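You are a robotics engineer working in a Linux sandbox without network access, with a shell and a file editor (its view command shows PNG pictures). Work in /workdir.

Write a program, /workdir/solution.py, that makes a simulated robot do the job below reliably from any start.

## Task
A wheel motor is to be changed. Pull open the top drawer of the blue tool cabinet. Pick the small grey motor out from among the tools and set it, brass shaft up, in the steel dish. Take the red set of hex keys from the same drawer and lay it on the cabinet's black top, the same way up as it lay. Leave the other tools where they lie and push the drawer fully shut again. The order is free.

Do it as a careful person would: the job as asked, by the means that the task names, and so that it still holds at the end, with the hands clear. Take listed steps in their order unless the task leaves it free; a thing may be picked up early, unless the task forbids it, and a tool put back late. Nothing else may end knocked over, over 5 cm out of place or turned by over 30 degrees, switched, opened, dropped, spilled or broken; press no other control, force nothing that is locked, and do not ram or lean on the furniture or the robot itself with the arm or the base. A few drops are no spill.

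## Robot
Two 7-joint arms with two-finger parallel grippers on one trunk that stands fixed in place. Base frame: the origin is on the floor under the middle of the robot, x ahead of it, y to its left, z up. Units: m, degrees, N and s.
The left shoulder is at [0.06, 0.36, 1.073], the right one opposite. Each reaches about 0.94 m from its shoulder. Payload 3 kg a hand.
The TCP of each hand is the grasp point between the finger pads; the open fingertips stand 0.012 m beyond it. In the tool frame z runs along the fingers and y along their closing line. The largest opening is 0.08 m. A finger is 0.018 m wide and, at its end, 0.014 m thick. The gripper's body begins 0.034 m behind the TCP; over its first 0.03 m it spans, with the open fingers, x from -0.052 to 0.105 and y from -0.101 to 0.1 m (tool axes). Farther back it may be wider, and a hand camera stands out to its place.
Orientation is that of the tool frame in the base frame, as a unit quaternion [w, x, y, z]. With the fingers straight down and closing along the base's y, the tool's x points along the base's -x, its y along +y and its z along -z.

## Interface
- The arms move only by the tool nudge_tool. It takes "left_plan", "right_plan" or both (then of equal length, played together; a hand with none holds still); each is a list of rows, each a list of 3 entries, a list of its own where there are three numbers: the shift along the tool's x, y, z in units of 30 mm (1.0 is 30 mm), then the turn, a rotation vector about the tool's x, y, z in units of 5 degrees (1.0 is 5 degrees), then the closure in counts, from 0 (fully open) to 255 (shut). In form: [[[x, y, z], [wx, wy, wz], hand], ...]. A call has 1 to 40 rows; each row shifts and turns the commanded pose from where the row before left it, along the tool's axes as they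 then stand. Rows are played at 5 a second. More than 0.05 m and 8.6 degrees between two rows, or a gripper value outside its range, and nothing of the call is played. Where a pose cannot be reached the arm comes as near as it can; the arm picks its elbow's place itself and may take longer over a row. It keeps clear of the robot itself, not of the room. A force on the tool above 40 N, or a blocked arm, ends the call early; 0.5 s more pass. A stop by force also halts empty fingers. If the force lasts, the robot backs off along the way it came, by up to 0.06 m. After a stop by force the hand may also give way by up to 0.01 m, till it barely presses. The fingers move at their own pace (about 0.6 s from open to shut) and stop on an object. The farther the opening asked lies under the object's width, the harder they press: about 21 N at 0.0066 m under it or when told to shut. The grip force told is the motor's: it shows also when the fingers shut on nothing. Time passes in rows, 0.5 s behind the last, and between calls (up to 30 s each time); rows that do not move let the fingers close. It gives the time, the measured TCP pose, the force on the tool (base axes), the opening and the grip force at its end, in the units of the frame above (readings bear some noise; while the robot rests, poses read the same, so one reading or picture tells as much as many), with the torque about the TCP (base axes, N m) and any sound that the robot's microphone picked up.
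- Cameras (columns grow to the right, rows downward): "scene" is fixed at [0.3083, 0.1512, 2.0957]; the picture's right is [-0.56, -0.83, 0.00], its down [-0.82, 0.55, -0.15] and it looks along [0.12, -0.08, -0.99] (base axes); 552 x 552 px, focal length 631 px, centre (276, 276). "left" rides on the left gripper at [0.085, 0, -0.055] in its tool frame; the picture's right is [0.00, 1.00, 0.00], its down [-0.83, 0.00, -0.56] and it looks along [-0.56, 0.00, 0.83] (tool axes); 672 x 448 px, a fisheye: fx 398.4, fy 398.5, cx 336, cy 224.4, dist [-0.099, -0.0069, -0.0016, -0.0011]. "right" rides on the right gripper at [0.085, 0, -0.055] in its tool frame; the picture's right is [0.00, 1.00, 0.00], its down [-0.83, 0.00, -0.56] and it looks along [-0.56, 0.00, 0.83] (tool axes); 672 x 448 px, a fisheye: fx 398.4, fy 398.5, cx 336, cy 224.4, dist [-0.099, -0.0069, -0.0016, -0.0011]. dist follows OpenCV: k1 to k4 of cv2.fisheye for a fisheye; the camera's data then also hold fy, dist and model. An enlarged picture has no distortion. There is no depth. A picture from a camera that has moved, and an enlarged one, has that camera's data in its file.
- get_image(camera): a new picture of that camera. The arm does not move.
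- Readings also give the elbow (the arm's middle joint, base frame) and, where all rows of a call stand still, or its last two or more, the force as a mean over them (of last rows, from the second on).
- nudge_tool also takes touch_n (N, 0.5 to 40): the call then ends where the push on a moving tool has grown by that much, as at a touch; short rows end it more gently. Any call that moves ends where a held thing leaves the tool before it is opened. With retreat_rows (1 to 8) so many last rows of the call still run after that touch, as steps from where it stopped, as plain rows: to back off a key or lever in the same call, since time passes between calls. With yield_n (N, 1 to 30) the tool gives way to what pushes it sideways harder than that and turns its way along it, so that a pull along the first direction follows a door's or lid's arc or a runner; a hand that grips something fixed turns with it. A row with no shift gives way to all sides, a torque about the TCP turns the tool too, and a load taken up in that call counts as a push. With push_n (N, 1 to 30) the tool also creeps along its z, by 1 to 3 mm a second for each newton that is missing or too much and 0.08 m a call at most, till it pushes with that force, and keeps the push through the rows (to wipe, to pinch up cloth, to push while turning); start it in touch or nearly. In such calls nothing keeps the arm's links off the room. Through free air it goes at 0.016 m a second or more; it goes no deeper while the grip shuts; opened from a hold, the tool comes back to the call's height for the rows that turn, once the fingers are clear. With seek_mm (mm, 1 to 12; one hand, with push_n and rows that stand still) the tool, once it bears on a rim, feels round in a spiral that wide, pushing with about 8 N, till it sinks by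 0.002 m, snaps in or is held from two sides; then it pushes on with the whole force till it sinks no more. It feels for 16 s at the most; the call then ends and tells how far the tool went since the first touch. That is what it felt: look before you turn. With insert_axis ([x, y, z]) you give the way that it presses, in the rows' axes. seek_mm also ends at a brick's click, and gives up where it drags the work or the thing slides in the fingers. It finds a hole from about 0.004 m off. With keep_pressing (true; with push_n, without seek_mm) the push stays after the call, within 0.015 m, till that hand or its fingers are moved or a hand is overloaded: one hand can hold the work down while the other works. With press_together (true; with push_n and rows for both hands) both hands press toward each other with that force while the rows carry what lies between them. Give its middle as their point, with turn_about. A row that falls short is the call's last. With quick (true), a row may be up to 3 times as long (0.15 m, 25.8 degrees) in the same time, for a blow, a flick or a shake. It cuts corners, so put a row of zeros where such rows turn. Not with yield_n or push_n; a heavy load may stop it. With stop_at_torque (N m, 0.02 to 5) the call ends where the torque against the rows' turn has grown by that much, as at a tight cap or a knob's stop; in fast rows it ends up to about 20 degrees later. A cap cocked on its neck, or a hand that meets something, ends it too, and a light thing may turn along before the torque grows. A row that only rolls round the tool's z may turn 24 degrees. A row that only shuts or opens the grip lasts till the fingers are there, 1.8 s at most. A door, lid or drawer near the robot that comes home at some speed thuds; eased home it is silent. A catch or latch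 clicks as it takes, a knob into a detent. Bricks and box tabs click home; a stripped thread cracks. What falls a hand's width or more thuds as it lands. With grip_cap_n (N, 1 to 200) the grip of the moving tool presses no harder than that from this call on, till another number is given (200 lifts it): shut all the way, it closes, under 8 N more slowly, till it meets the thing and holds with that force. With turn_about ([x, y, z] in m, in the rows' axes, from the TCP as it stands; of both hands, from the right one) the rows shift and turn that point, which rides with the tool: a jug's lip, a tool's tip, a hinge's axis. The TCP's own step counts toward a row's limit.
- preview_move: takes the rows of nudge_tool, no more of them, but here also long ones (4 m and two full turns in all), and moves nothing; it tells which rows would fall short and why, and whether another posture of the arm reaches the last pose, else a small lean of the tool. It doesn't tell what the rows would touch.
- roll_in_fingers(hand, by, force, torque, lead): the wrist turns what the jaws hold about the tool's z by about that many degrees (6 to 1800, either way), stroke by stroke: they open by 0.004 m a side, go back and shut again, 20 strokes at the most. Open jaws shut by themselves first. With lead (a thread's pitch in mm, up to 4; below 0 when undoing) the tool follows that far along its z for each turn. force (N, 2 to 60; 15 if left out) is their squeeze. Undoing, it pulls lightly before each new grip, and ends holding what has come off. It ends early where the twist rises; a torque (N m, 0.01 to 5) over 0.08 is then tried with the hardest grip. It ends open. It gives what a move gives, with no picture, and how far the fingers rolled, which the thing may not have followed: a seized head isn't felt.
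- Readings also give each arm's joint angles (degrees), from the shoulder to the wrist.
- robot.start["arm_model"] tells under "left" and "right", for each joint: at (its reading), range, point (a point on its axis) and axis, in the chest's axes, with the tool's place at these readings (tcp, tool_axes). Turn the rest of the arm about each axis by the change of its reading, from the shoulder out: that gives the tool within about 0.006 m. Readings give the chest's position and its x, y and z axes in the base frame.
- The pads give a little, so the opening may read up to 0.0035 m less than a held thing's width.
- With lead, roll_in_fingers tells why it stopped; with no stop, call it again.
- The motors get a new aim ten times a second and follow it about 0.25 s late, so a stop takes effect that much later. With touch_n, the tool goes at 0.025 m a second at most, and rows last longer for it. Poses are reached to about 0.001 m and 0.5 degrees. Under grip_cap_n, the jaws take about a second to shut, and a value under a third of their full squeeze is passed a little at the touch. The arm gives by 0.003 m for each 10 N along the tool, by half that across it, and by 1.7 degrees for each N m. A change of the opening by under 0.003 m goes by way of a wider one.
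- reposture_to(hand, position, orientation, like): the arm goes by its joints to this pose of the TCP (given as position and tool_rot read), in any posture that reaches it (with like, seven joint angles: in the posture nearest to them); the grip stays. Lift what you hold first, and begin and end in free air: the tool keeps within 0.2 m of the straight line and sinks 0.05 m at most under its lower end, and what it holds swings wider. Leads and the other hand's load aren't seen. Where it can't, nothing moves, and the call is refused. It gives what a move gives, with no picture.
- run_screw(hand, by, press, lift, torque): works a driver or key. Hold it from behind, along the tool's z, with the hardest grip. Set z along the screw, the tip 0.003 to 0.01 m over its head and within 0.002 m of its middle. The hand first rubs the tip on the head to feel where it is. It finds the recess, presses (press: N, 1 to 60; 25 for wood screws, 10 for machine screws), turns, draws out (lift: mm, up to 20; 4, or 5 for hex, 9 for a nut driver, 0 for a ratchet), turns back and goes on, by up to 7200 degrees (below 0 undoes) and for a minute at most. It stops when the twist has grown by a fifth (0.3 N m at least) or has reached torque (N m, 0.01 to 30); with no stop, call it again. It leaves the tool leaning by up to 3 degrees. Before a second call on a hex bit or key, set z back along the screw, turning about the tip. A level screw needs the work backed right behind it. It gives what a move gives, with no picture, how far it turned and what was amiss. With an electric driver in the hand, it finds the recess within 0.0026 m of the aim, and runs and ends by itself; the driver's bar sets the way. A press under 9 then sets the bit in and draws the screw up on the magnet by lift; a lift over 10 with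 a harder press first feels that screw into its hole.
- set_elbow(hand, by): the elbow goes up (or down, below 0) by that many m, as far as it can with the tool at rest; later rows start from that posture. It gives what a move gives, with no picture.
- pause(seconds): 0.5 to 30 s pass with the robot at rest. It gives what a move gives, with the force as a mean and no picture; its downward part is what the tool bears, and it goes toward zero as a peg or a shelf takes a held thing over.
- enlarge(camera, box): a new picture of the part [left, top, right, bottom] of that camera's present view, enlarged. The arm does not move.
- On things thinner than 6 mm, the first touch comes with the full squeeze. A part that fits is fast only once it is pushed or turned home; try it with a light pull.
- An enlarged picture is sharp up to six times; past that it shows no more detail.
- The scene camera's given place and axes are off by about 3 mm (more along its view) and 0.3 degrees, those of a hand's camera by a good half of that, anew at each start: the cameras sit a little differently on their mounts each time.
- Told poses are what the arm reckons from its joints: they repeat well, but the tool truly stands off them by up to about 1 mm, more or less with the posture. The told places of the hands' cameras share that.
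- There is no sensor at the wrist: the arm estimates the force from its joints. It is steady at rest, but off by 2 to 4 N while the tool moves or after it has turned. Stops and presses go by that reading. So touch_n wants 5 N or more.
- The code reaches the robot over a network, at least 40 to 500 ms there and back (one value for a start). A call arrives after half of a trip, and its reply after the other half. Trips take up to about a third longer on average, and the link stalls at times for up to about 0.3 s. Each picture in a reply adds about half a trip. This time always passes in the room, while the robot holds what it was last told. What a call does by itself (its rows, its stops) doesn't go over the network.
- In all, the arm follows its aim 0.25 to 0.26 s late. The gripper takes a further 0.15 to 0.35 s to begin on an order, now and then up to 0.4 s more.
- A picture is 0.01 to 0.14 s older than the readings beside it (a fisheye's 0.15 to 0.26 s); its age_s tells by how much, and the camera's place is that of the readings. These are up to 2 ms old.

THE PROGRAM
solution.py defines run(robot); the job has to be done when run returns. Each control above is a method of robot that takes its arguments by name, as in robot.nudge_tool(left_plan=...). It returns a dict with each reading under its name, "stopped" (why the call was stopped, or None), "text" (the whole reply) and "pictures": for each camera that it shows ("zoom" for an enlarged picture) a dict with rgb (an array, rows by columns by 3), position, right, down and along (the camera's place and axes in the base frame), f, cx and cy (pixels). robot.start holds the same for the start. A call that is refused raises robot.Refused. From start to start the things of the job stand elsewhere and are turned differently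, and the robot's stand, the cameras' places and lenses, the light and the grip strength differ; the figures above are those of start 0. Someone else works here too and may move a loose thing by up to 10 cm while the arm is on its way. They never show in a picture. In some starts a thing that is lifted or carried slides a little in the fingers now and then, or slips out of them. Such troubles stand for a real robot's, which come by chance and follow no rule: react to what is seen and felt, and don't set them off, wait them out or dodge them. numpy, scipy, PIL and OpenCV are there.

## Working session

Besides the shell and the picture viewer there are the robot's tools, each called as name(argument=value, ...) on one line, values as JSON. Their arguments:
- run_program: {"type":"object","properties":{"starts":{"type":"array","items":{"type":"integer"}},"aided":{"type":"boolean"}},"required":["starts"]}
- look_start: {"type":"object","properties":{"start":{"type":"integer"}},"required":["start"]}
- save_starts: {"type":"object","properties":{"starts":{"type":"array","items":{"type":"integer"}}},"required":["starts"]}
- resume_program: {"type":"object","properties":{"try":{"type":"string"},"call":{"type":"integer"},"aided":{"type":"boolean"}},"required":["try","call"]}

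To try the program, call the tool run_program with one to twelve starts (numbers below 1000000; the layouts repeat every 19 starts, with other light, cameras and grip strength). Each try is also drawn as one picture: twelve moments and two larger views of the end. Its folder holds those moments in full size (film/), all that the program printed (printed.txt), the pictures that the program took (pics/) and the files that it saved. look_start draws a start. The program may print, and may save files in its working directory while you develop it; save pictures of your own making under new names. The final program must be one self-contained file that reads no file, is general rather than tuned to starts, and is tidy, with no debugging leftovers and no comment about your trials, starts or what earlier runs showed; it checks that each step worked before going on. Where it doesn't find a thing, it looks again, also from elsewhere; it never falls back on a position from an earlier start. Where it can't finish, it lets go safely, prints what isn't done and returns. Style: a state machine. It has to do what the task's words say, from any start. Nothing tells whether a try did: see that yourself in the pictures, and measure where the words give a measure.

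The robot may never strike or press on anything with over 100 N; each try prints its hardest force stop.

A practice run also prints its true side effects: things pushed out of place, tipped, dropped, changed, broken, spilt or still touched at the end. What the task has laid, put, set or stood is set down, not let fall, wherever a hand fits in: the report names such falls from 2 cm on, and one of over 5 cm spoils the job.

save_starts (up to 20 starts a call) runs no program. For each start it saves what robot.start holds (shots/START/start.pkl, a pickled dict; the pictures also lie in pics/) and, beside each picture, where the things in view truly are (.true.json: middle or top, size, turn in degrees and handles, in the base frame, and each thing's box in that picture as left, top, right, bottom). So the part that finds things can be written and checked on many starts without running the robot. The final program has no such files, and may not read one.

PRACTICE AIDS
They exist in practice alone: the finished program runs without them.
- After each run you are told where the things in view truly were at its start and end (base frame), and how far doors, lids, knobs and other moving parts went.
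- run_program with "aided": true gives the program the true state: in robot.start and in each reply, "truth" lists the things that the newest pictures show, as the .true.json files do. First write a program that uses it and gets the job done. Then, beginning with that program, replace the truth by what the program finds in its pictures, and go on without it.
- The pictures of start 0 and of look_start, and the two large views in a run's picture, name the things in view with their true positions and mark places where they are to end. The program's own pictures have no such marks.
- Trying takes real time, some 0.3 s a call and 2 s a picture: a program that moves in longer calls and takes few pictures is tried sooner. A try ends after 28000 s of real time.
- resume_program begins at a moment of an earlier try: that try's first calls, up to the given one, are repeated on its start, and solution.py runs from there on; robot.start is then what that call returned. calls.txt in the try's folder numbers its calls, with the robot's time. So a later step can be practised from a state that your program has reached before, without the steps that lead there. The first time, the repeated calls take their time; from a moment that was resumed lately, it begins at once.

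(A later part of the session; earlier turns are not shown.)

```bash
cd /workdir && wc -l src/*.py && grep -A25 CRASH runs/021_start25/log.txt | cut -c1-200 | head -40; cat dev/tumble.py; cat dev/build.sh; cat dev/b.sh
```

```text
  141 src/a_head.py
  104 src/b_shapes.py
  237 src/c_vision.py
  146 src/d_cabinet.py
  118 src/e_scene.py
  149 src/f_arm.py
  214 src/g_plan.py
  334 src/h_job.py
 1443 total
CRASH Traceback (most recent call last):
  File "solution.py", line 1519, in run
    Job(Proxy(robot)).run()
    ~~~~~~~~~~~~~~~~~~~~~^^
  File "solution.py", line 1159, in run
    state = getattr(self, state.name.lower())()
  File "solution.py", line 1534, in open_and_tumble
    if not sc.is_tipped(part) or (part is MOTOR and tilt(sc.poses[part]) > 40): break
           ~~~~~~~~~~~~^^^^^^
  File "solution.py", line 738, in is_tipped
    return part in self.ways_up and part.regrasps(self.way_up(part), self.ways_up[part]) > 0
                                                  ~~~~~~~~~~~^^^^^^
  File "solution.py", line 735, in way_up
    return self.poses[part][2, :3]
           ~~~~~~~~~~^^^^^^
KeyError: Shape(name='motor', pieces=[('green', array([[-0.023, -0.023,  0.005],
       [-0.023, -0.023,  0.007],
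       [-0.023,  0.023,  0.005],
       [-0.023,  0.023,  0.007],
       [ 0.023, -0.023,  0.005],
       [ 0.023, -0.023,  0.007],
       [ 0.023,  0.023,  0.005],
       [ 0.023,  0.023,  0.007],
       [-0.021, -0.025,  0.005],
       [-0.021, -0.025,  0.007],
       [-0.021,  0.025,  0.005],

# ---- dev only: tip the parts gently with the program's own means, then let the job go on
_open = Job.open_drawer
def open_and_tumble(job):
    global ways_to_right
    r = _open(job); rng = np.random.default_rng(int(job.robot.start["left_position"][0] * 1e4)); sc = job.scene; real = ways_to_right
    ways_to_right = lambda part, now, wanted: [w for k, w in enumerate(real(part, now, wanted)) if k not in (1, 2)]
    for part in TIP:
        want = unit(part.rests[rng.choice([1, 2, 3, 4] if part is MOTOR else [1, 2, 3])]); sc.ways_up[part] = want
        for k in range(4):
            try:
                job.survey()
                if not sc.is_tipped(part) or (part is MOTOR and tilt(sc.poses[part]) > 40): break
                job.part, job.grasp = part, choose_grasp(job.arms, part, sc, [])
                s = State.INSPECT
                while s is not State.SURVEY: s = getattr(job, s.name.lower())()
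            except Trouble as t: print("TUMBLE:", t); job.gripped = False; job.arm.grip(0.08); job.withdraw()
        sc.ways_up[part] = UP
    ways_to_right = real
    print("TUMBLED:")
    return r
Job.open_drawer = open_and_tumble
TIP = (KEYS, MOTOR)
#!/bin/bash
cd /workdir; cat src/*.py > dev/sol.py
if [ "$1" = dbg ]; then cat dev/sol.py dev/tail.py > solution.py; elif [ "$1" = clean ]; then cp dev/sol.py solution.py; fi
#!/bin/bash
cd /workdir; python dev/brief.py "$@" | sed 's/find feel open surv choo//; s/insp take carr alig set_ surv choo/OK/g; s/the \(left\|right\) hand did not get there (stopped in row \([0-9]*\).*held thing.*/slip row \2/' | grep -v 'STOP stopped in row.*held thing' | grep -v 'SLID.*tilt 0 ' | cut -c1-150 | tr '\n' '~' | sed 's/~ \+/ /g' | tr '~' '\n' | head -60
```

```bash
cd /workdir && cat src/a_head.py src/b_shapes.py src/c_vision.py
```

```text
"""Fetch the spare wheel motor and the hex key set from the tool cabinet.

The job is a state machine (class Job, at the end of the file). Things are found
by fitting painted shape models to the hand cameras' pictures; grasps and
set-downs are chosen against a height map of what stands around them.

Lengths are in metres and angles in degrees. Poses are 4 x 4 matrices in the base frame.
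"""
from collections import Counter
from contextlib import suppress
from copy import copy
from dataclasses import dataclass, replace
from enum import Enum, auto
from itertools import product

import cv2
import numpy as np
from scipy.optimize import least_squares
from scipy.spatial.transform import Rotation

# The cabinet's own frame has its origin on the floor under the middle of the shut
# handle's front face; u runs into the cabinet and v to the left.
MAT_U, MAT_V, MAT_Z = (0.041, 0.480), 0.328, 0.960      # the black top
CASE_U, CASE_V, RIM_Z = (0.032, 0.492), 0.340, 0.968    # the blue rim round it
PANEL_U, PANEL_Z = (0.034, 0.053), 0.931                # the drawer's blue front
LIP_Z, LIP_HEIGHT = 0.9165, 0.025                       # the handle's turned-down lip
TRAY_U, TRAY_V, TRAY_Z = 0.056, 0.300, 0.852            # inside of the drawer
WALL_Z = 0.911                                          # top of the drawer's walls
PULL = 0.362                                            # a little short of the runners' end
DISH_RADIUS, DISH_FLOOR_Z, DISH_RIM_Z = 0.059, 0.971, 0.994
TOOLS_Z, ODDMENTS_Z, BINDER_Z = 0.894, 0.994, 1.290     # heights allowed for other things
CLEAR_Z = 1.055                                         # a loaded hand clears all but the binder
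HIGH_Z = 1.150                                          # and here it may turn any way

FULL_OPENING = 0.080
FINGERTIP = 0.012
GIVE = 0.0035                                           # of the hand, after it has felt a touch
HANDLE_LANE_Y = 0.12                                    # the right wrist passes the trunk here
CAMERA = np.array([0.085, 0.0, -0.055])                 # in the tool frame
UP = np.array([0.0, 0.0, 1.0])
FINGERS_DOWN = np.diag([-1.0, 1.0, -1.0])


class Trouble(Exception):
    """A step cannot be carried out."""


# ---------------------------------------------------------------- geometry

def turn(axis, degrees):
    return Rotation.from_euler(axis, degrees, degrees=True).as_matrix()


def turn_by(vector):
    return Rotation.from_rotvec(vector, degrees=True).as_matrix()


def unit(vector):
    return np.asarray(vector, float) / np.linalg.norm(vector)


def swing(start, end):
    """Rotation vector of the shortest turn from one direction to another."""
    axis = np.cross(start, end)
    size = np.linalg.norm(axis)
    angle = np.degrees(np.arctan2(size, np.dot(start, end)))
    return angle * (axis / size if size > 1e-9 else np.array([1.0, 0.0, 0.0]))


def pose(position, rotation=np.eye(3)):
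    """One pose, or a stack of them."""
    position, rotation = np.asarray(position, float), np.asarray(rotation, float)
    out = np.zeros(np.broadcast_shapes(position.shape[:-1], rotation.shape[:-2]) + (4, 4))
    out[..., :3, :3], out[..., :3, 3], out[..., 3, 3] = rotation, position, 1.0
    return out


def carry(frame, points):
    """Points given in a frame (or in each of a stack of frames), in that frame's parent."""
    return np.asarray(points, float) @ np.swapaxes(frame[..., :3, :3], -1, -2) + (
        frame[..., None, :3, 3] if frame.ndim > 2 else frame[:3, 3])


def shifted(frame, offset):
    return pose(frame[..., :3, 3] + offset, frame[..., :3, :3])


def at_height(frame, z):
    out = frame.copy()
    out[..., 2, 3] = z
    return out


def gap(first, second):
    """Distance and angle between poses."""
    cosine = ((first[..., :3, :3] * second[..., :3, :3]).sum((-1, -2)) - 1) / 2
    return (np.linalg.norm(first[..., :3, 3] - second[..., :3, 3], axis=-1),
            np.degrees(np.arccos(np.clip(cosine, -1, 1))))


def near(first, second, distance, angle):
    apart, turned = gap(first, second)
    return (apart <= distance) & (turned <= angle)


def tilt(frame):
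    return np.degrees(np.arccos(np.clip(frame[2, 2], -1, 1)))


def hand_rotation(yaw, lean):
    """Fingers down and tipped ahead by `lean`, with the camera behind them."""
    return turn("z", yaw) @ turn("y", -lean) @ FINGERS_DOWN


def wrapped(degrees):
    return (degrees + 180) % 360 - 180


def bearing(vector):
    return np.degrees(np.arctan2(vector[..., 1], vector[..., 0]))


def box(*values):
    return np.array(list(product(*values)), float)


def skin(xs, ys, zs, step):
    """Points spread over the faces of a box."""
    grid = box(*(np.linspace(a, b, int(np.ceil((b - a) / step)) + 1) for a, b in (xs, ys, zs)))
    return grid[((grid == grid.min(0)) | (grid == grid.max(0))).any(1)]


def drum(radius, zs, x=0.0, y=0.0, sides=14):
    angles = np.linspace(0, 2 * np.pi, sides, endpoint=False)
    return np.array([(x + radius * np.cos(a), y + radius * np.sin(a), z) for a in angles for z in zs])


def ramp(value, low, high):
    return np.clip((value - low) / (high - low), 0.0, 1.0)


# ---------------------------------------------------------------- shapes

@dataclass(eq=False)
class Shape:
    """A thing as painted convex pieces, in its own frame with z up."""
    name: str
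    pieces: list            # (paint, corners); the first paint is the one searched for
    rests: list             # its own direction that points up, for each way it can lie
    grips: tuple = ()       # (its axis to close the fingers along, width, point to hold)

    def __post_init__(self):
        self.corners = np.vstack([corners for _, corners in self.pieces])
        self.radius = np.linalg.norm(self.corners, axis=1).max()
        self.lows = np.array([corners.min(0) for _, corners in self.pieces])
        self.highs = np.array([corners.max(0) for _, corners in self.pieces])
        ends = np.cumsum([len(corners) for _, corners in self.pieces])
        self.spans = [(paint, slice(end - len(corners), end)) for (paint, corners), end in zip(self.pieces, ends)]

    def far_to_near(self, eye):
        """Paint and corner numbers of the pieces, in the order to draw them for an eye."""
        parted = self.highs[:, None] <= self.lows[None] + 1e-6
        level = (self.highs[:, None] + self.lows[None]) / 2
        side = parted * np.sign(eye - level)
        behind = (side - side.transpose(1, 0, 2))
        covered = (behind > 0).any(2) & ~(behind < 0).any(2)
        depth = np.zeros(len(self.pieces))
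        for _ in self.pieces:
            depth = (covered * (depth + 1)).max(1)
        return [self.spans[index] for index in np.argsort(-depth, kind="stable")]

    def resting(self, rest, x, y, yaw, support):
        """Its pose when it lies that way up on a level surface."""
        up = unit(rest)
        return pose([x, y, support - (self.corners @ up).min()], turn("z", yaw) @ turn_by(swing(up, UP)))

    def regrasps(self, start, end):
        """How often it must be taken and set down to turn it from one way up to another."""
        angle = np.linalg.norm(swing(start, end))
        about_a_grip = any(abs(start[axis]) + abs(end[axis]) < 0.2 for axis, _, _ in self.grips)
        return 0 if angle < 15 else 1 if angle < 100 and about_a_grip else 2


MOTOR = Shape(
    "motor",
    [("green", np.vstack([box((-0.0228, 0.0228), (-0.023, 0.023), (0.005, 0.007)),
                          box((-0.021, 0.021), (-0.025, 0.025), (0.005, 0.007))])),
     ("dark", drum(0.022, (-0.013, 0.005), y=0.003)),
     ("white", box((-0.009, 0.009), (-0.023, -0.0165), (0.007, 0.013))),
     ("dark", drum(0.008, (0.007, 0.012), y=0.003)),
     ("yellow", drum(0.004, (0.012, 0.024), y=0.003, sides=8))],
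    rests=[(0, 0, 1), (1, 0, 0.05), (-1, 0, 0.05), (0, -1, 0), (0, 1, 0.33),
           (0.67, 0, -0.74), (-0.67, 0, -0.74), (0, -0.69, -0.73), (0, 0.45, -0.89)],
    grips=((0, 0.0455, (0, 0.003, 0)), (1, 0.050, (0, 0, 0))))

KEYS = Shape(
    "hex key set",
    [("red", box((-0.0525, 0.0525), (0.0125, 0.018), (-0.014, 0.014))),
     ("red", box((-0.0525, 0.0525), (-0.018, -0.0125), (-0.014, 0.014))),
     ("red", box((-0.026, 0.026), (-0.0125, 0.0125), (-0.014, -0.005))),
     ("green", box((-0.048, 0.009), (0.006, 0.0105), (0.005, 0.010))),
     ("white", box((-0.048, 0.017), (0.001, 0.006), (0.005, 0.010))),
     ("blue", box((-0.048, 0.025), (-0.0047, 0.001), (0.005, 0.010))),
     ("yellow", box((-0.048, 0.034), (-0.0125, -0.0047), (0.004, 0.011)))],
    rests=[(0, 0, 1), (0, 1, 0), (0, -1, 0), (0, 0, -1), (1, 0, 0), (-1, 0, 0)],
    grips=((1, 0.036, (0, 0, 0)), (2, 0.028, (0, 0, 0))))

TAPE = Shape(
    "tape measure",
    [("blue", drum(0.0255, (0.0145, 0.018), x=-0.002)[:, [0, 2, 1]]),
     ("blue", drum(0.0255, (-0.018, -0.0145), x=-0.002)[:, [0, 2, 1]]),
     ("dark", box((-0.012, 0.010), (0.018, 0.020), (-0.022, 0.022))),
     ("dark", box((-0.020, 0.016), (-0.0185, -0.018), (-0.012, 0.012))),
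     ("dark", np.vstack([drum(0.0335, (-0.0145, 0.0145), x=-0.002)[:, [0, 2, 1]],
                         box((-0.035, 0.035), (-0.0145, 0.0145), (-0.0335,))])),
     ("blue", np.array([(x, y, z) for y in (-0.0075, 0.0075)
                        for x, z in ((0.012, 0.031), (0.016, 0.035), (0.029, 0.022), (0.026, 0.019))]))],
    rests=[(0, 0, 1)])

DISH = Shape("dish", [("steel", drum(DISH_RADIUS, (MAT_Z - DISH_RIM_Z, 0.0), sides=24))], rests=[(0, 0, 1)])

# The gripper in the tool frame, without its fingers.
HAND = np.vstack([
    skin((-0.020, 0.020), (-0.102, 0.102), (-0.064, -0.034), 0.0105),   # body, lower part
    skin((-0.024, 0.024), (-0.102, 0.102), (-0.105, -0.080), 0.026),    # body, upper part
    skin((-0.053, -0.030), (-0.017, 0.017), (-0.081, -0.045), 0.012),   # housing on its back
    skin((0.076, 0.109), (-0.013, 0.013), (-0.083, -0.049), 0.012),     # camera
    box((0.035, 0.055), (-0.006, 0.006), (-0.072,)),                    # camera bracket
    box((-0.07, -0.04), (-0.08, -0.05), (-0.10,)),                      # grip on the wrist
    drum(0.047, (-0.11, -0.15, -0.22, -0.29))])                         # wrist


def finger_boxes(opening):
    """Tip and root of each finger, as x, y and z ranges in the tool frame."""
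    for side in (-1, 1):
        for half, inner, outer, zs in ((0.009, 0.0, 0.0155, (-0.007, FINGERTIP)),
                                       (0.010, 0.006, 0.021, (-0.016, -0.008)),
                                       (0.011, 0.012, 0.027, (-0.034, -0.018))):
            yield (-half, half), sorted(side * (opening / 2 + y) for y in (inner, outer)), zs


def finger_points(opening):
    return np.vstack([skin(*ranges, 0.011) for ranges in finger_boxes(opening)])


# ---------------------------------------------------------------- pictures

PAINTS = ("dark", "green", "red", "yellow", "blue", "white", "steel")
SURE, PLAUSIBLE = 0.55, 0.25  # qualities of a fit
GLIMPSE = 3e-4                # m^2; less of a thing than this tells nothing
MAT_COLOUR = (41, 36, 30)     # as a well exposed camera shows it
LEVELS = np.arange(256)       # of a pixel, and the light that each stands for (sRGB)
LIGHT = np.where(LEVELS > 10, ((LEVELS / 255 + 0.055) / 1.055) ** 2.4, LEVELS / 255 / 12.92)


def colour_gains(picture):
    """Factors that even out a camera's exposure and colour cast, by the black top in a picture."""
    view = View(picture, np.ones(3))
    colours = view.rgb[view.open > 0]
    grey = colours.mean(1)
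    black = colours[(grey <= 1.8 * np.percentile(grey, 8)) & (colours[:, 2] <= 1.15 * colours[:, 0])]
    return np.interp(MAT_COLOUR, LEVELS, LIGHT) / np.interp(np.median(black, 0).clip(1), LEVELS, LIGHT)


class View:
    """One picture with its camera. `blind` lists convex bodies that block part of it."""

    def __init__(self, picture, gains, blind=()):
        self.camera = picture
        self.origin = np.array(picture["position"], float)
        self.axes = Rotation.from_matrix(
            np.column_stack([picture[key] for key in ("right", "down", "along")])).as_matrix()
        evened = np.interp(LIGHT[:, None] * gains, LIGHT, LEVELS).astype(np.float32)
        self.rgb = cv2.GaussianBlur(evened[np.asarray(picture["rgb"]), [0, 1, 2]], (0, 0), 0.7)
        self.open = np.full(self.rgb.shape[:2], 255, np.uint8)
        if picture.get("model") == "fisheye":
            rows, columns = np.indices(self.open.shape)
            self.open[np.hypot(columns - picture["cx"], rows - picture["cy"]) > 0.88 * picture["f"]] = 0
        for body in blind:
            self.blot(self.open, body, border=12)
        grey = self.rgb.mean(2)[self.open > 0]
        dull = grey[(grey > 18) & (grey < 85)]
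        self.black = float(np.median(dull)) if dull.size else 40.0

    def blot(self, image, body, border):
        """Set to zero the pixels that show a convex body, and so many round it."""
        outline = cv2.convexHull(self.project(body).astype(np.int32))
        cv2.fillConvexPoly(image, outline, 0)
        cv2.polylines(image, [outline], True, 0, 2 * border)

    def without(self, body):
        """The same view with a convex body blacked out."""
        other = copy(self)
        other.rgb = self.rgb.copy()
        self.blot(other.rgb, body, border=5)
        return other

    def project(self, points):
        camera = self.camera
        x, y, z = np.moveaxis((points - self.origin) @ self.axes, -1, 0)
        if camera.get("model") == "fisheye":
            off = np.maximum(np.hypot(x, y), 1e-9)
            angle = np.minimum(np.arctan2(off, z), 1.3)
            scale = angle * np.polyval([*camera["dist"][::-1], 1.0], angle ** 2) / off
        else:
            scale = 1 / np.maximum(z, 1e-3)
        return np.stack([camera["cx"] + camera["f"] * x * scale,
                         camera["cy"] + camera.get("fy", camera["f"]) * y * scale], -1)

    def sample(self, grid):
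        """Colours seen at a two-dimensional grid of points, and which of them are in sight."""
        pixels = self.project(grid).astype(np.float32)
        return (cv2.remap(self.rgb, pixels, None, cv2.INTER_LINEAR),
                cv2.remap(self.open, pixels, None, cv2.INTER_NEAREST) > 0)

    def paints(self, grid):
        """How much each point looks like each paint (0 to 1), and which points are in sight."""
        rgb, seen = self.sample(grid)
        r, g, b = np.moveaxis(np.log(rgb + 8), -1, 0)
        light = rgb.mean(-1) / self.black
        lit = ramp(rgb.max(-1), 14, 24)
        found = {
            "green": ramp(g - (r + b) / 2, 0.10, 0.22) * ramp(g - r, -0.10, 0.0) * ramp(light, 4.5, 3.5) * lit,
            "red": ramp(r + b - 2 * g, 0.15, 0.35) * ramp(r - g, 0.35, 0.60) * lit,
            "yellow": ramp(g - b, 0.40, 0.60) * ramp(r - g, 0.0, 0.12) * ramp(light, 0.9, 1.4),
            "blue": ramp(b - r, 0.03, 0.25) * ramp(b - g, -0.03, 0.08) * lit,
            "white": ramp(light, 2.2, 3.2) * ramp(r - b, 0.8, 0.55),
            "steel": ramp(light, 1.6, 2.2) * ramp(b - r, 0.45, 0.25),
        }
        return {paint: share * seen for paint, share in found.items()}, seen


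class Patch:
    """The part of a view round one place, ready to be compared with a shape."""
    SIZE = 150

    def __init__(self, view, centre, half_width, relief=None):
        self.origin = view.origin
        along = unit(centre - view.origin)
        right = unit(np.cross(view.axes[:, 1], along))
        self.axes = np.column_stack([right, np.cross(along, right), along])
        ticks = np.linspace(-half_width, half_width, self.SIZE)
        grid = centre + ticks[None, :, None] * self.axes[:, 0] + ticks[:, None, None] * self.axes[:, 1]
        self.cell = ticks[1] - ticks[0]
        self.focal = np.linalg.norm(centre - view.origin) / self.cell
        found, seen = view.paints(grid)
        if relief is not None:
            seen &= ~relief.hides(view.origin, grid, centre[2] + 0.025)
        votes = {paint: 1.6 * share - 0.6 for paint, share in found.items()}
        votes["green"] = np.maximum(votes["green"], 0.8 * found["white"] - 0.6)  # glare on the board
        self.votes = np.stack([votes.get(paint, 0.0) * seen for paint in PAINTS], -1).astype(np.float32).ravel()
        self.seen = seen.ravel()

    def compare(self, shape, frame):
        """Summed votes for the shape in this pose, and the painted area in sight (both m^2)."""
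        eye = (self.origin - frame[:3, 3]) @ frame[:3, :3]
        local = (carry(frame, shape.corners) - self.origin) @ self.axes
        pixels = local[:, :2] / np.maximum(local[:, 2:], 0.01) * self.focal + (self.SIZE - 1) / 2
        pixels = np.round(pixels * 16).astype(np.int32)
        drawing = np.zeros((self.SIZE, self.SIZE), np.uint8)
        for paint, span in shape.far_to_near(eye):
            cv2.fillConvexPoly(drawing, cv2.convexHull(pixels[span]), PAINTS.index(paint), shift=4)
        painted = np.flatnonzero(drawing.ravel() > 0)
        votes = self.votes[painted * len(PAINTS) + drawing.ravel()[painted]].sum()
        return np.array([votes, np.count_nonzero(self.seen[painted])]) * self.cell ** 2


@dataclass
class Sighting:
    pose: np.ndarray
    score: float    # m^2 of agreeing picture
    area: float     # m^2 in sight, which is the best possible score

    @property
    def quality(self):
        return self.score / max(self.area, GLIMPSE)

    @property
    def merit(self):
        return self.score * abs(self.quality)


def judge(shape, patches, frame):
    return Sighting(frame, *sum(patch.compare(shape, frame) for patch in patches))


def settle(shape, patches, frame, shifts, turns, steps=(4, 2, 1, 0.5)):
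    """Climb to the pose that fits best, shifting and turning along the given axes only."""
    per_mm = np.degrees(0.001 / shape.radius)
    moves = [(0.001 * np.asarray(axis), np.zeros(3)) for axis in shifts]
    moves += [(np.zeros(3), per_mm * np.asarray(axis)) for axis in turns]
    best = judge(shape, patches, frame)
    for step in steps:
        trials = [(size * shift, turn_by(size * spin)) for shift, spin in moves for size in (step, -step)]
        for _ in range(12):
            before = best
            for shift, spin in trials:
                trial = judge(shape, patches, pose(best.pose[:3, 3] + shift, spin @ best.pose[:3, :3]))
                if trial.score > best.score:
                    best = trial
            if best is before:
                break
    return best


def settle_level(shape, patches, frame, steps=(4, 2, 1, 0.5)):
    return settle(shape, patches, frame, np.eye(3)[:2], [UP], steps)


def patches_round(shape, views, centre, relief):
    return [Patch(view, np.array(centre), shape.radius + 0.028, relief) for view in views]


def fit_lying(shape, patches, spot, support, rest):
    """The best pose near a spot for the shape lying one way up."""
    rough = [judge(shape, patches, shape.resting(rest, *spot[:2], yaw, support)) for yaw in range(0, 360, 20)]
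    rough.sort(key=lambda sighting: -sighting.score)
    finer = [settle_level(shape, patches, sighting.pose, (6, 3)) for sighting in rough[:6]]
    return settle_level(shape, patches, max(finer, key=lambda sighting: sighting.score).pose, (2, 1, 0.5))


def fit_held(shape, view, tool, hold):
    """How a thing sits in the fingers now, in the tool frame; it may have slid or swung there."""
    starts = [tool @ pose([0, 0, 0], turn("y", angle)) @ shifted(hold, -sunk * tool[2, :3])
              for sunk in (0.0, 0.008) for angle in range(-60, 61, 10)]
    patches = patches_round(shape, [view], (tool @ hold)[:3, 3], None)
    starts.sort(key=lambda frame: -judge(shape, patches, frame).merit)
    fits = [settle(shape, patches, frame, tool[:3, :3].T, tool[:3, 1:3].T) for frame in starts[:4]]
    best = max(fits, key=lambda sighting: sighting.merit)
    moved = best.quality > SURE and not near(best.pose, tool @ hold, 0.008, 8)
    return np.linalg.inv(tool) @ best.pose if moved else hold


def peaks(image, count, spacing):
    """Row, column and value of the highest peaks of an image."""
    image = image.astype(np.float32)
    for _ in range(count):
        _, value, _, (column, row) = cv2.minMaxLoc(image)
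        yield row, column, value
        cv2.circle(image, (column, row), int(spacing), -1.0, -1)


def find(shape, views, area, relief=None):
    """Search a level area for the shape; None if nothing there looks like it."""
    grid = area.grid(shape.resting(shape.rests[0], 0, 0, 0, area.z)[2, 3], cell=0.003)
    width = int(1.5 * shape.radius / 0.003) | 1
    disc = cv2.getStructuringElement(cv2.MORPH_ELLIPSE, (width, width)).astype(np.float32)
    heat = np.max([cv2.filter2D(view.paints(grid)[0][shape.pieces[0][0]], -1, disc / disc.sum(),
                                borderType=cv2.BORDER_CONSTANT) for view in views], 0)
    heat = cv2.GaussianBlur(heat, (0, 0), width / 6) * (area.inset(grid) > 0.01)
    places = [(grid[row, column], patches_round(shape, views, grid[row, column], relief))
              for row, column, value in peaks(heat, min(2 + len(views), 5), width) if value > 0.015]
    best = None
    for rests in (shape.rests[:1], shape.rests[1:]):
        for (spot, patches), rest in product(places, rests):
            sighting = fit_lying(shape, patches, spot, area.support(spot), rest)
            middle = sighting.pose[:3, 3]
            possible = area.inset(middle) > 0.008 and area.support(middle) == area.support(spot)
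            if possible and (best is None or sighting.merit > best.merit):
                best = sighting
        if best is not None and best.quality > SURE:
            break
    return best if best is not None and best.quality > PLAUSIBLE else None


def find_dish(views, area):
    """The dish's pose, or None. It mirrors its surroundings, so only its rim is looked for."""
    cell, sides = 0.001, 48
    grid = area.grid(DISH_RIM_Z - 0.0015, cell)
    contrast = in_sight = 0
    for view in views:
        rgb, seen = view.sample(grid)
        light = np.where(seen, np.log(rgb[..., :2].mean(-1) + 8), np.nan)
        for outward in drum(1 / cell, (0,), sides=sides)[:, :2]:
            rim, beyond = (np.roll(light, -np.round(outward * radius).astype(int), (0, 1))
                           for radius in (DISH_RADIUS - 0.001, DISH_RADIUS + 0.003))
            contrast += np.nan_to_num(np.tanh(2.5 * (rim - beyond)))
            in_sight += np.isfinite(rim - beyond)
    row, column, quality = next(peaks(cv2.GaussianBlur(contrast / np.maximum(in_sight, sides / 2), (0, 0), 0.8), 1, 1))
    return at_height(pose(grid[row, column]), DISH_RIM_Z) if quality > 0.45 else None
```

```bash
cd /workdir && cat src/d_cabinet.py src/e_scene.py src/f_arm.py
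```

```text
# ---------------------------------------------------------------- the cabinet

@dataclass
class Area:
    """A level rectangle in the cabinet's frame on which things lie."""
    cabinet: np.ndarray
    us: tuple
    half_width: float
    z: float
    dish: np.ndarray = None

    def grid(self, z, cell):
        us, vs = np.arange(*self.us, cell), np.arange(-self.half_width, self.half_width, cell)
        return carry(self.cabinet, np.stack(np.broadcast_arrays(us[:, None], vs[None], z), -1))

    def inset(self, points):
        """How far inside the edges points lie."""
        u, v, _ = np.moveaxis(carry(np.linalg.inv(self.cabinet), points), -1, 0)
        return np.minimum(np.minimum(u - self.us[0], self.us[1] - u), self.half_width - abs(v))

    def support(self, point):
        in_dish = self.dish is not None and np.linalg.norm(point[:2] - self.dish[:2]) < DISH_RADIUS
        return DISH_FLOOR_Z if in_dish else self.z


def guess_cabinet(view):
    """A rough frame of the cabinet: the dark rectangle in a blue border."""
    cell, best = 0.005, (-np.inf, None)
    rows, columns = round((MAT_U[1] - MAT_U[0]) / cell), round(2 * MAT_V / cell)
    inside = np.pad(np.ones((rows, columns), np.float32), 3)
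    for yaw in range(-24, 25, 3):
        area = Area(pose([0, 0, 0], turn("z", yaw)), (0.25, 1.45), 0.9, MAT_Z)
        grid = area.grid(RIM_Z, cell)
        rgb, seen = view.sample(grid)
        blue = view.paints(grid)[0]["blue"].astype(np.float32)
        dark = ((rgb.mean(-1) < 1.6 * view.black) * seen * (1 - blue)).astype(np.float32)
        score = (cv2.matchTemplate(dark, inside / inside.sum(), cv2.TM_CCORR)
                 + cv2.matchTemplate(blue, (1 - inside) / (1 - inside).sum(), cv2.TM_CCORR))
        row, column, value = next(peaks(score, 1, 1))
        if value > best[0]:
            corner = grid[row + 3, column + 3] * [1, 1, 0]
            best = value, pose(corner + turn("z", yaw) @ [-MAT_U[0], MAT_V, 0], turn("z", yaw))
    return best[1]


def find_cabinet(view):
    """The cabinet's frame, from the edges between its black top and blue rim; None if unsure."""
    frame = guess_cabinet(view)
    across = np.arange(-0.016, 0.016, 0.0005)
    for _ in range(2):
        eye = carry(np.linalg.inv(frame), view.origin)
        marks = []
        for axis, level, outward in ((0, MAT_U[0], -1), (0, MAT_U[1], 1), (1, -MAT_V, -1), (1, MAT_V, 1)):
            low, high = MAT_U if axis else (-MAT_V, MAT_V)
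            grid = np.zeros((50, len(across), 3))
            grid[..., axis] = level + outward * across
            grid[..., 1 - axis] = np.linspace(low + 0.02, high - 0.02, 50)[:, None]
            grid[..., 2] = RIM_Z if (eye[axis] - level) * outward > 0 else MAT_Z
            rgb, seen = view.sample(carry(frame, grid))
            blueness = rgb[..., 2] - rgb[..., 0]
            for line, values in zip(grid[seen.all(1)], blueness[seen.all(1)]):
                base = np.median(values[:10])
                if base < 4 and values.max() > max(base + 12, 6):
                    marks.append((line[np.argmax(values > (base + values.max()) / 2)], axis, level))
        if len(marks) < 40:
            return None
        points, axes, levels = (np.array(column) for column in zip(*marks))
        weights = np.where(levels == MAT_U[1], 0.3, 1.0)

        def misfit(change):
            local = (points - [change[0], change[1], 0]) @ turn("z", change[2])
            return (local[np.arange(len(axes)), axes] - levels) * weights

        fit = least_squares(misfit, np.zeros(3), loss="soft_l1", f_scale=0.001, x_scale=[1, 1, 200])
        frame = frame @ pose([fit.x[0], fit.x[1], 0], turn("z", fit.x[2]))
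    agree = abs(fit.fun) < 0.004
    return frame if (agree & (levels == MAT_U[0])).sum() >= 25 and (agree & (axes == 1)).sum() >= 15 else None


class Relief:
    """What stands in and on the cabinet, as footprints by height."""
    CELL, CORNER, SHAPE = 0.0015, np.array([-0.54, -0.51]), (740, 680)

    def __init__(self, cabinet, travel):
        self.to_local = np.linalg.inv(cabinet)
        self.masks, self.distances = {}, {}
        blocks = [(TRAY_Z, (-travel, CASE_U[0]), (-CASE_V, CASE_V)),
                  (WALL_Z, (PANEL_U[0] - travel, TRAY_U - travel), (-TRAY_V, TRAY_V)),
                  (PANEL_Z, (-travel, PANEL_U[1] - travel), (-CASE_V, CASE_V)),
                  (MAT_Z, CASE_U, (-CASE_V, CASE_V)),
                  (RIM_Z, (CASE_U[0], MAT_U[0]), (-CASE_V, CASE_V))]
        for side in (-1, 1):
            blocks += [(WALL_Z, (PANEL_U[0] - travel, CASE_U[0]), (side * TRAY_V, side * (TRAY_V + 0.02))),
                       (RIM_Z, CASE_U, (side * MAT_V, side * CASE_V))]
        for z, us, vs in blocks:
            self.add(z, carry(cabinet, box(us, vs, (z,))))

    def cells(self, points):
        return (carry(self.to_local, points)[..., :2] - self.CORNER) / self.CELL

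    def index(self, points):
        cells = np.clip(np.round(self.cells(points)).astype(int), 0, np.array(self.SHAPE) - 1)
        return cells[..., 0] * self.SHAPE[1] + cells[..., 1]

    def add(self, z, points):
        """Add the convex footprint of some points, standing up to height z."""
        mask = self.masks.setdefault(round(z, 3), np.zeros(self.SHAPE, np.uint8))
        outline = cv2.convexHull(np.round(self.cells(points)[:, ::-1] * 16).astype(np.int32))
        cv2.fillConvexPoly(mask, outline, 1, shift=4)
        self.distances.pop(round(z, 3), None)

    def add_dish(self, frame):
        inner, outer = (carry(frame, drum(radius, (0.0,), sides=24)) for radius in (DISH_RADIUS - 0.005, DISH_RADIUS))
        self.add(DISH_FLOOR_Z, inner)
        for index in range(24):
            self.add(DISH_RIM_Z, np.vstack([ring[[index - 1, index]] for ring in (inner, outer)]))

    def add_shape(self, shape, frame):
        points = carry(frame, shape.corners)
        top = points[:, 2].max()
        for drop, below in ((0.0, 0.009), (0.007, 0.018), (0.016, 1.0)):
            self.add(top - drop, points[points[:, 2] > top - below])

    def hides(self, eye, points, above):
        """Which points are hidden from the eye by something higher than `above`."""
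        hidden = np.zeros(points.shape[:-1], bool)
        for z, mask in self.masks.items():
            if above < z < eye[2]:
                share = (eye[2] - z) / np.maximum(eye[2] - points[..., 2:], 1e-3)
                hidden |= mask.ravel()[self.index(eye + (points - eye) * share)] > 0
        return hidden

    def clearance(self, points, above=0.0, up_to=np.inf, limit=0.05):
        """Least distance of each set of points from all that has its top between these heights."""
        index, heights = self.index(points), points[..., 2].astype(np.float32)
        least, lowest = np.full(points.shape[:-2], limit), max(above, heights.min() - limit)
        for z, mask in self.masks.items():
            if not lowest < z <= up_to:
                continue
            if z not in self.distances:
                outside, inside = (cv2.distanceTransform(m, cv2.DIST_L2, 5) for m in (1 - mask, mask))
                self.distances[z] = (outside - inside).ravel() * np.float32(self.CELL)
            beside, over = self.distances[z][index], heights - np.float32(z)
            apart = np.where((beside > 0) & (over > 0), np.hypot(beside, over), np.maximum(beside, over))
            least = np.minimum(least, apart.min(-1))
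        return least


def painted(views, grid, paints):
    """Where on a grid all the views that have it in sight show one of these paints."""
    shown, denied = np.zeros((2,) + grid.shape[:2], bool)
    for view in views:
        found, seen = view.paints(grid)
        mask = np.max([found[paint] for paint in paints], 0) > 0.5
        shown |= mask
        denied |= seen & (cv2.dilate(mask.astype(np.uint8), np.ones((3, 3), np.uint8)) == 0)
    return (shown & ~denied).astype(np.uint8)


def blobs(mask, grid, least_width, bridge=1):
    """The grid points of each blob that is so many cells wide, after bridging gaps along v."""
    mask = cv2.morphologyEx(mask, cv2.MORPH_OPEN, np.ones((least_width, least_width), np.uint8))
    mask = cv2.morphologyEx(mask, cv2.MORPH_CLOSE, np.ones((1, bridge), np.uint8))
    count, labels = cv2.connectedComponents(mask)
    return [grid[labels == label] for label in range(1, count)]


class Scene:
    """What is known of the cabinet and the things in and on it."""

    def __init__(self, cabinet):
        self.cabinet = cabinet
        self.travel = 0.0   # of the top drawer
        self.poses = {}     # by shape, of the things whose place is known
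        self.others = []    # (height, footprint) of everything else
        self.ways_up = {MOTOR: UP}  # each part's own direction that is to point up in the end

    @property
    def tray(self):
        return Area(self.cabinet, (TRAY_U - self.travel, CASE_U[0] + 0.02), TRAY_V, TRAY_Z)

    @property
    def top(self):
        dish = self.poses.get(DISH)
        return Area(self.cabinet, MAT_U, MAT_V, MAT_Z, None if dish is None else dish[:3, 3])

    def local(self, points):
        return carry(np.linalg.inv(self.cabinet), points)

    def relief(self, without=None):
        relief = Relief(self.cabinet, self.travel)
        for z, footprint in self.others:
            relief.add(z, footprint)
        for shape, frame in self.poses.items():
            if shape is DISH:
                relief.add_dish(frame)
            elif shape is not without:
                relief.add_shape(shape, frame)
        return relief

    def survey(self, top_views, tray_views):
        """Forget where things were and find them in these pictures; tell whether that left no doubt."""
        self.poses, self.others = {}, []
        bare = self.relief()
        sure = self.sight_dish(top_views)
        for shape in (KEYS, MOTOR, TAPE):
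            sightings = [find(shape, top_views, self.top) if shape is not TAPE else None,
                         find(shape, tray_views, self.tray, bare) if tray_views else None]
            best = max(filter(None, sightings), key=lambda sighting: sighting.merit, default=None)
            if best is not None:
                self.poses[shape] = best.pose
                top_views, tray_views = (self.blank(views, shape) for views in (top_views, tray_views))
            if shape is not TAPE and (best is None or best.quality < SURE or tilt(best.pose) > 15):
                sure = False
        self.map_others(self.blank(top_views, DISH), tray_views)
        return sure

    def sight_dish(self, views):
        """Note where the dish is, if these pictures show it."""
        frame = find_dish(views, Area(self.cabinet, (0.0, CASE_U[1] + 0.03), CASE_V + 0.03, MAT_Z))
        if frame is not None:
            self.poses[DISH] = frame
        return frame is not None

    def blank(self, views, shape):
        if shape not in self.poses:
            return views
        return [view.without(carry(self.poses[shape], shape.corners)) for view in views]

    def map_others(self, top_views, tray_views):
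        margin = 6  # cells along the edges, where rims and walls show
        grid = self.top.grid(MAT_Z + 0.01, 0.003)[margin:-margin, margin:-margin]
        self.others += [(BINDER_Z, blob) for blob in blobs(painted(top_views, grid, ["blue"]), grid, 10)]
        self.others += [(ODDMENTS_Z, blob) for blob in blobs(
            painted(top_views, grid, ["steel", "red", "green"]), grid, 4)]
        if tray_views:
            grid = self.tray.grid(TRAY_Z + 0.018, 0.003)[margin:-margin, margin:-margin]
            handles = blobs(painted(tray_views, grid, ["red", "yellow"]), grid, 3, bridge=25)
            metal = blobs(painted(tray_views, grid, ["white"]), grid, 2, bridge=5)
            self.others += [(TOOLS_Z, blob) for blob in handles + metal]

    def resight(self, shape, view):
        """The thing's pose by a new picture (the known one if out of sight); None if it has gone."""
        frame = self.poses[shape]
        patches = patches_round(shape, [view], frame[:3, 3], self.relief(without=shape))
        if judge(shape, patches, frame).area < 2 * GLIMPSE:
            return frame
        sighting = settle_level(shape, patches, frame)
        return sighting.pose if sighting.quality > PLAUSIBLE and near(sighting.pose, frame, 0.015, 15) else None

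    def way_up(self, part):
        """The part's own direction that points up now."""
        return self.poses[part][2, :3]

    def is_tipped(self, part):
        return part in self.ways_up and part.regrasps(self.way_up(part), self.ways_up[part]) > 0

    def is_placed(self, part):
        """Whether the motor stands in the dish, or the key set lies on the top, the right way up."""
        frame = self.poses.get(part)
        if frame is None or self.is_tipped(part) or frame[2, 3] < MAT_Z:
            return False
        in_dish = self.top.support(frame[:3, 3]) == DISH_FLOOR_Z
        return in_dish if part is MOTOR else not in_dish and self.top.inset(carry(frame, part.corners)).min() > 0


# ---------------------------------------------------------------- the arms

BRISK, STEADY, GENTLE, CREEP = 0.040, 0.028, 0.006, 0.0025  # m a row


class Arm:
    """One arm: its kinematics, its readings and its moves."""

    def __init__(self, robot, readings, side):
        self.robot, self.readings, self.side = robot, readings, side
        model = readings["arm_model"][side]
        chest = pose(readings["chest position"], np.transpose(readings["chest axes"]))
        self.model_joints = np.array(model["at"])
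        self.model_tool = chest @ pose(model["tcp"], np.transpose(model["tool_axes"]))
        self.pivots = carry(chest, model["point"])
        self.axes = np.array([chest[:3, :3] @ unit(axis) for axis in model["axis"]])
        self.middle, self.half_range = np.mean(model["range"], 1), np.ptp(model["range"], axis=1) / 2
        self.shoulder = self.pivots[1]
        self.outward = np.sign(self.shoulder[1])
        self.gains = colour_gains(readings["pictures"][side])
        self.aim, self.closure = self.pose, 0   # as last commanded

    @property
    def pose(self):
        w, x, y, z = self.readings[f"{self.side}_tool_rot"]
        return pose(self.readings[f"{self.side}_position"], Rotation.from_quat([x, y, z, w]).as_matrix())

    @property
    def joints(self):
        return np.array(self.readings[f"{self.side}_joint angles"])

    @property
    def opening(self):
        return self.readings[f"{self.side}_opening"]

    def forward(self, joints):
        """Tool poses, joint pivots and joint axes for a stack of postures."""
        frame, pivots, axes = pose(np.zeros((len(joints), 3))), [], []
        for pivot, axis, angles in zip(self.pivots, self.axes, (joints - self.model_joints).T):
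            pivots.append(carry(frame, [pivot])[:, 0])
            axes.append(frame[:, :3, :3] @ axis)
            spin = turn_by(angles[:, None] * axis)
            frame = frame @ pose(pivot - spin @ pivot, spin)
        return frame @ self.model_tool, np.stack(pivots, 1), np.stack(axes, 1)

    def solve(self, goals):
        """Elbow-up postures for a stack of poses, and the strain of each (infinite if out of reach)."""
        joints = np.tile([0.0, 10.0, 0.0, 100.0, 0.0, 70.0, 0.0], (len(goals), 1))
        joints[:, 0] = bearing(goals[:, :3, 3] - self.shoulder) * self.axes[0, 2]
        freedom = np.array([1, 1, 0.1, 1, 1, 1, 1])
        for attempt in range(16):
            tool, pivots, axes = self.forward(joints)
            twist = Rotation.from_matrix(goals[:, :3, :3] @ tool[:, :3, :3].transpose(0, 2, 1)).as_rotvec()
            if attempt == 0:
                joints[:, 6] += np.degrees((twist * axes[:, 6]).sum(1))
                continue
            error = np.hstack([goals[:, :3, 3] - tool[:, :3, 3], 0.3 * twist])
            effect = np.dstack([np.cross(axes, tool[:, None, :3, 3] - pivots), 0.3 * axes]) * freedom[:, None]
            damped = effect.transpose(0, 2, 1) @ effect + 1e-4 * np.eye(6)
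            change = np.degrees((effect @ np.linalg.solve(damped, error[..., None]))[..., 0]) * freedom
            joints += change * 20 / np.maximum(abs(change).max(1, keepdims=True), 20)
        joints = self.middle + wrapped(joints - self.middle)
        margin = (self.half_range - abs(joints - self.middle)).min(1)
        elbow, forearm, wrist = joints[:, 3], abs(joints[:, 4]), joints[:, 5]
        strain = ramp(margin, 35, 8) + 1.5 * ramp(elbow, 55, 33) + ramp(forearm, 40, 80) + ramp(wrist, 30, 10)
        reached = (np.linalg.norm(error, axis=1) < 0.001) & (margin > 8) & (elbow > 33) & (wrist > 5)
        return joints, np.where(reached, strain, np.inf)

    def path(self, start, goal, step, at_least=1):
        """Poses along a straight line, turning the way round that suits the last joint."""
        change = goal[:3, :3] @ start[:3, :3].T
        lean = swing(change.T @ UP, UP)
        yaw = bearing((change @ turn_by(-lean))[:, 0])
        if max(start[2, 2], goal[2, 2]) < -0.5 and abs(yaw) > 20:
            before, after = self.solve(np.array([start, goal]))[0]
            by_joints = (after - before)[[0, 6]] @ np.sign(self.axes[[0, 6], 2])
            yaw = by_joints + wrapped(yaw - by_joints)
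        shift = goal[:3, 3] - start[:3, 3]
        angle_step = min(8.0, 300 * step)
        rows = max(np.linalg.norm(shift) / step, np.hypot(yaw, np.linalg.norm(lean)) / angle_step, at_least)
        count = int(np.ceil(rows - 0.05))
        return [pose(start[:3, 3] + share * shift, turn("z", share * yaw) @ turn_by(share * lean) @ start[:3, :3])
                for share in np.arange(1, count + 1) / count]

    def follow(self, goals, step, **options):
        """Go through these poses in straight lines; tell why that was stopped, or None."""
        poses = [self.aim]
        for goal in goals:
            poses += self.path(poses[-1], goal, step)
        changes = np.linalg.inv(poses[:-1]) @ poses[1:]
        spins = Rotation.from_matrix(changes[:, :3, :3]).as_rotvec(degrees=True)
        rows = [[(change[:3, 3] / 0.03).tolist(), (spin / 5).tolist(), self.closure]
                for change, spin in zip(changes, spins)]
        for first in range(0, len(rows), 40):
            self.readings.update(self.robot.nudge_tool(**{f"{self.side}_plan": rows[first:first + 40]}, **options))
            if self.readings["stopped"]:
                self.aim = self.pose
                return self.readings["stopped"]
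        self.aim = poses[-1]
        return None

    def rest(self):
        """Let the arm come to a standstill in free air."""
        self.readings.update(self.robot.pause(seconds=0.5))
        self.aim = self.pose

    def move(self, *goals, step=BRISK):
        """Go through free air."""
        stopped = self.follow(goals, step)
        if not stopped and not near(self.pose, goals[-1], 0.008, 4):
            self.rest()
            self.untwist(tolerance=8)
            stopped = self.follow(goals[-1:], step)
        if stopped or not near(self.pose, goals[-1], 0.008, 4):
            self.rest()
            raise Trouble(f"the {self.side} hand did not get there ({stopped or 'out of reach'})")

    def feel(self, goal, force=6.0, step=CREEP):
        """Go toward a pose until something is touched; tell whether it was."""
        return bool(self.follow([goal], step, touch_n=force))

    def grip(self, opening):
        self.closure = int(round(255 * (1 - min(opening / FULL_OPENING, 1.0))))
        self.follow([self.aim], CREEP)

    def untwist(self, tolerance=25):
        """Bring the elbow back up if it has wandered, provided the hand is high in the air."""
        joints, strain = (result[0] for result in self.solve(self.aim[None]))
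        if self.aim[2, 3] > HIGH_Z - 0.02 and np.isfinite(strain) and abs(joints - self.joints).max() > tolerance:
            x, y, z, w = Rotation.from_matrix(self.aim[:3, :3]).as_quat().tolist()
            with suppress(self.robot.Refused):
                self.readings.update(self.robot.reposture_to(
                    hand=self.side, position=self.aim[:3, 3].tolist(), orientation=[w, x, y, z], like=joints.tolist()))
            self.rest()

    def within_reach(self, goal):
        """That pose, drawn toward the shoulder as far as comfort asks."""
        draws = np.arange(0, 0.2, 0.02)
        goals = shifted(goal, np.outer(draws, unit((self.shoulder - goal[:3, 3]) * [1, 1, 0])))
        return goals[np.argmin(self.solve(goals)[1] + 10 * draws)]

    def look(self, *held):
        """A picture from this hand's camera, less what its fingers and their load hide."""
        self.rest()
        picture = self.robot.get_image(camera=self.side)["pictures"][self.side]
        fingers = [box(*ranges) for ranges in finger_boxes(self.opening)]
        return View(picture, self.gains, [carry(self.pose, body) for body in (*fingers, *held)])
```

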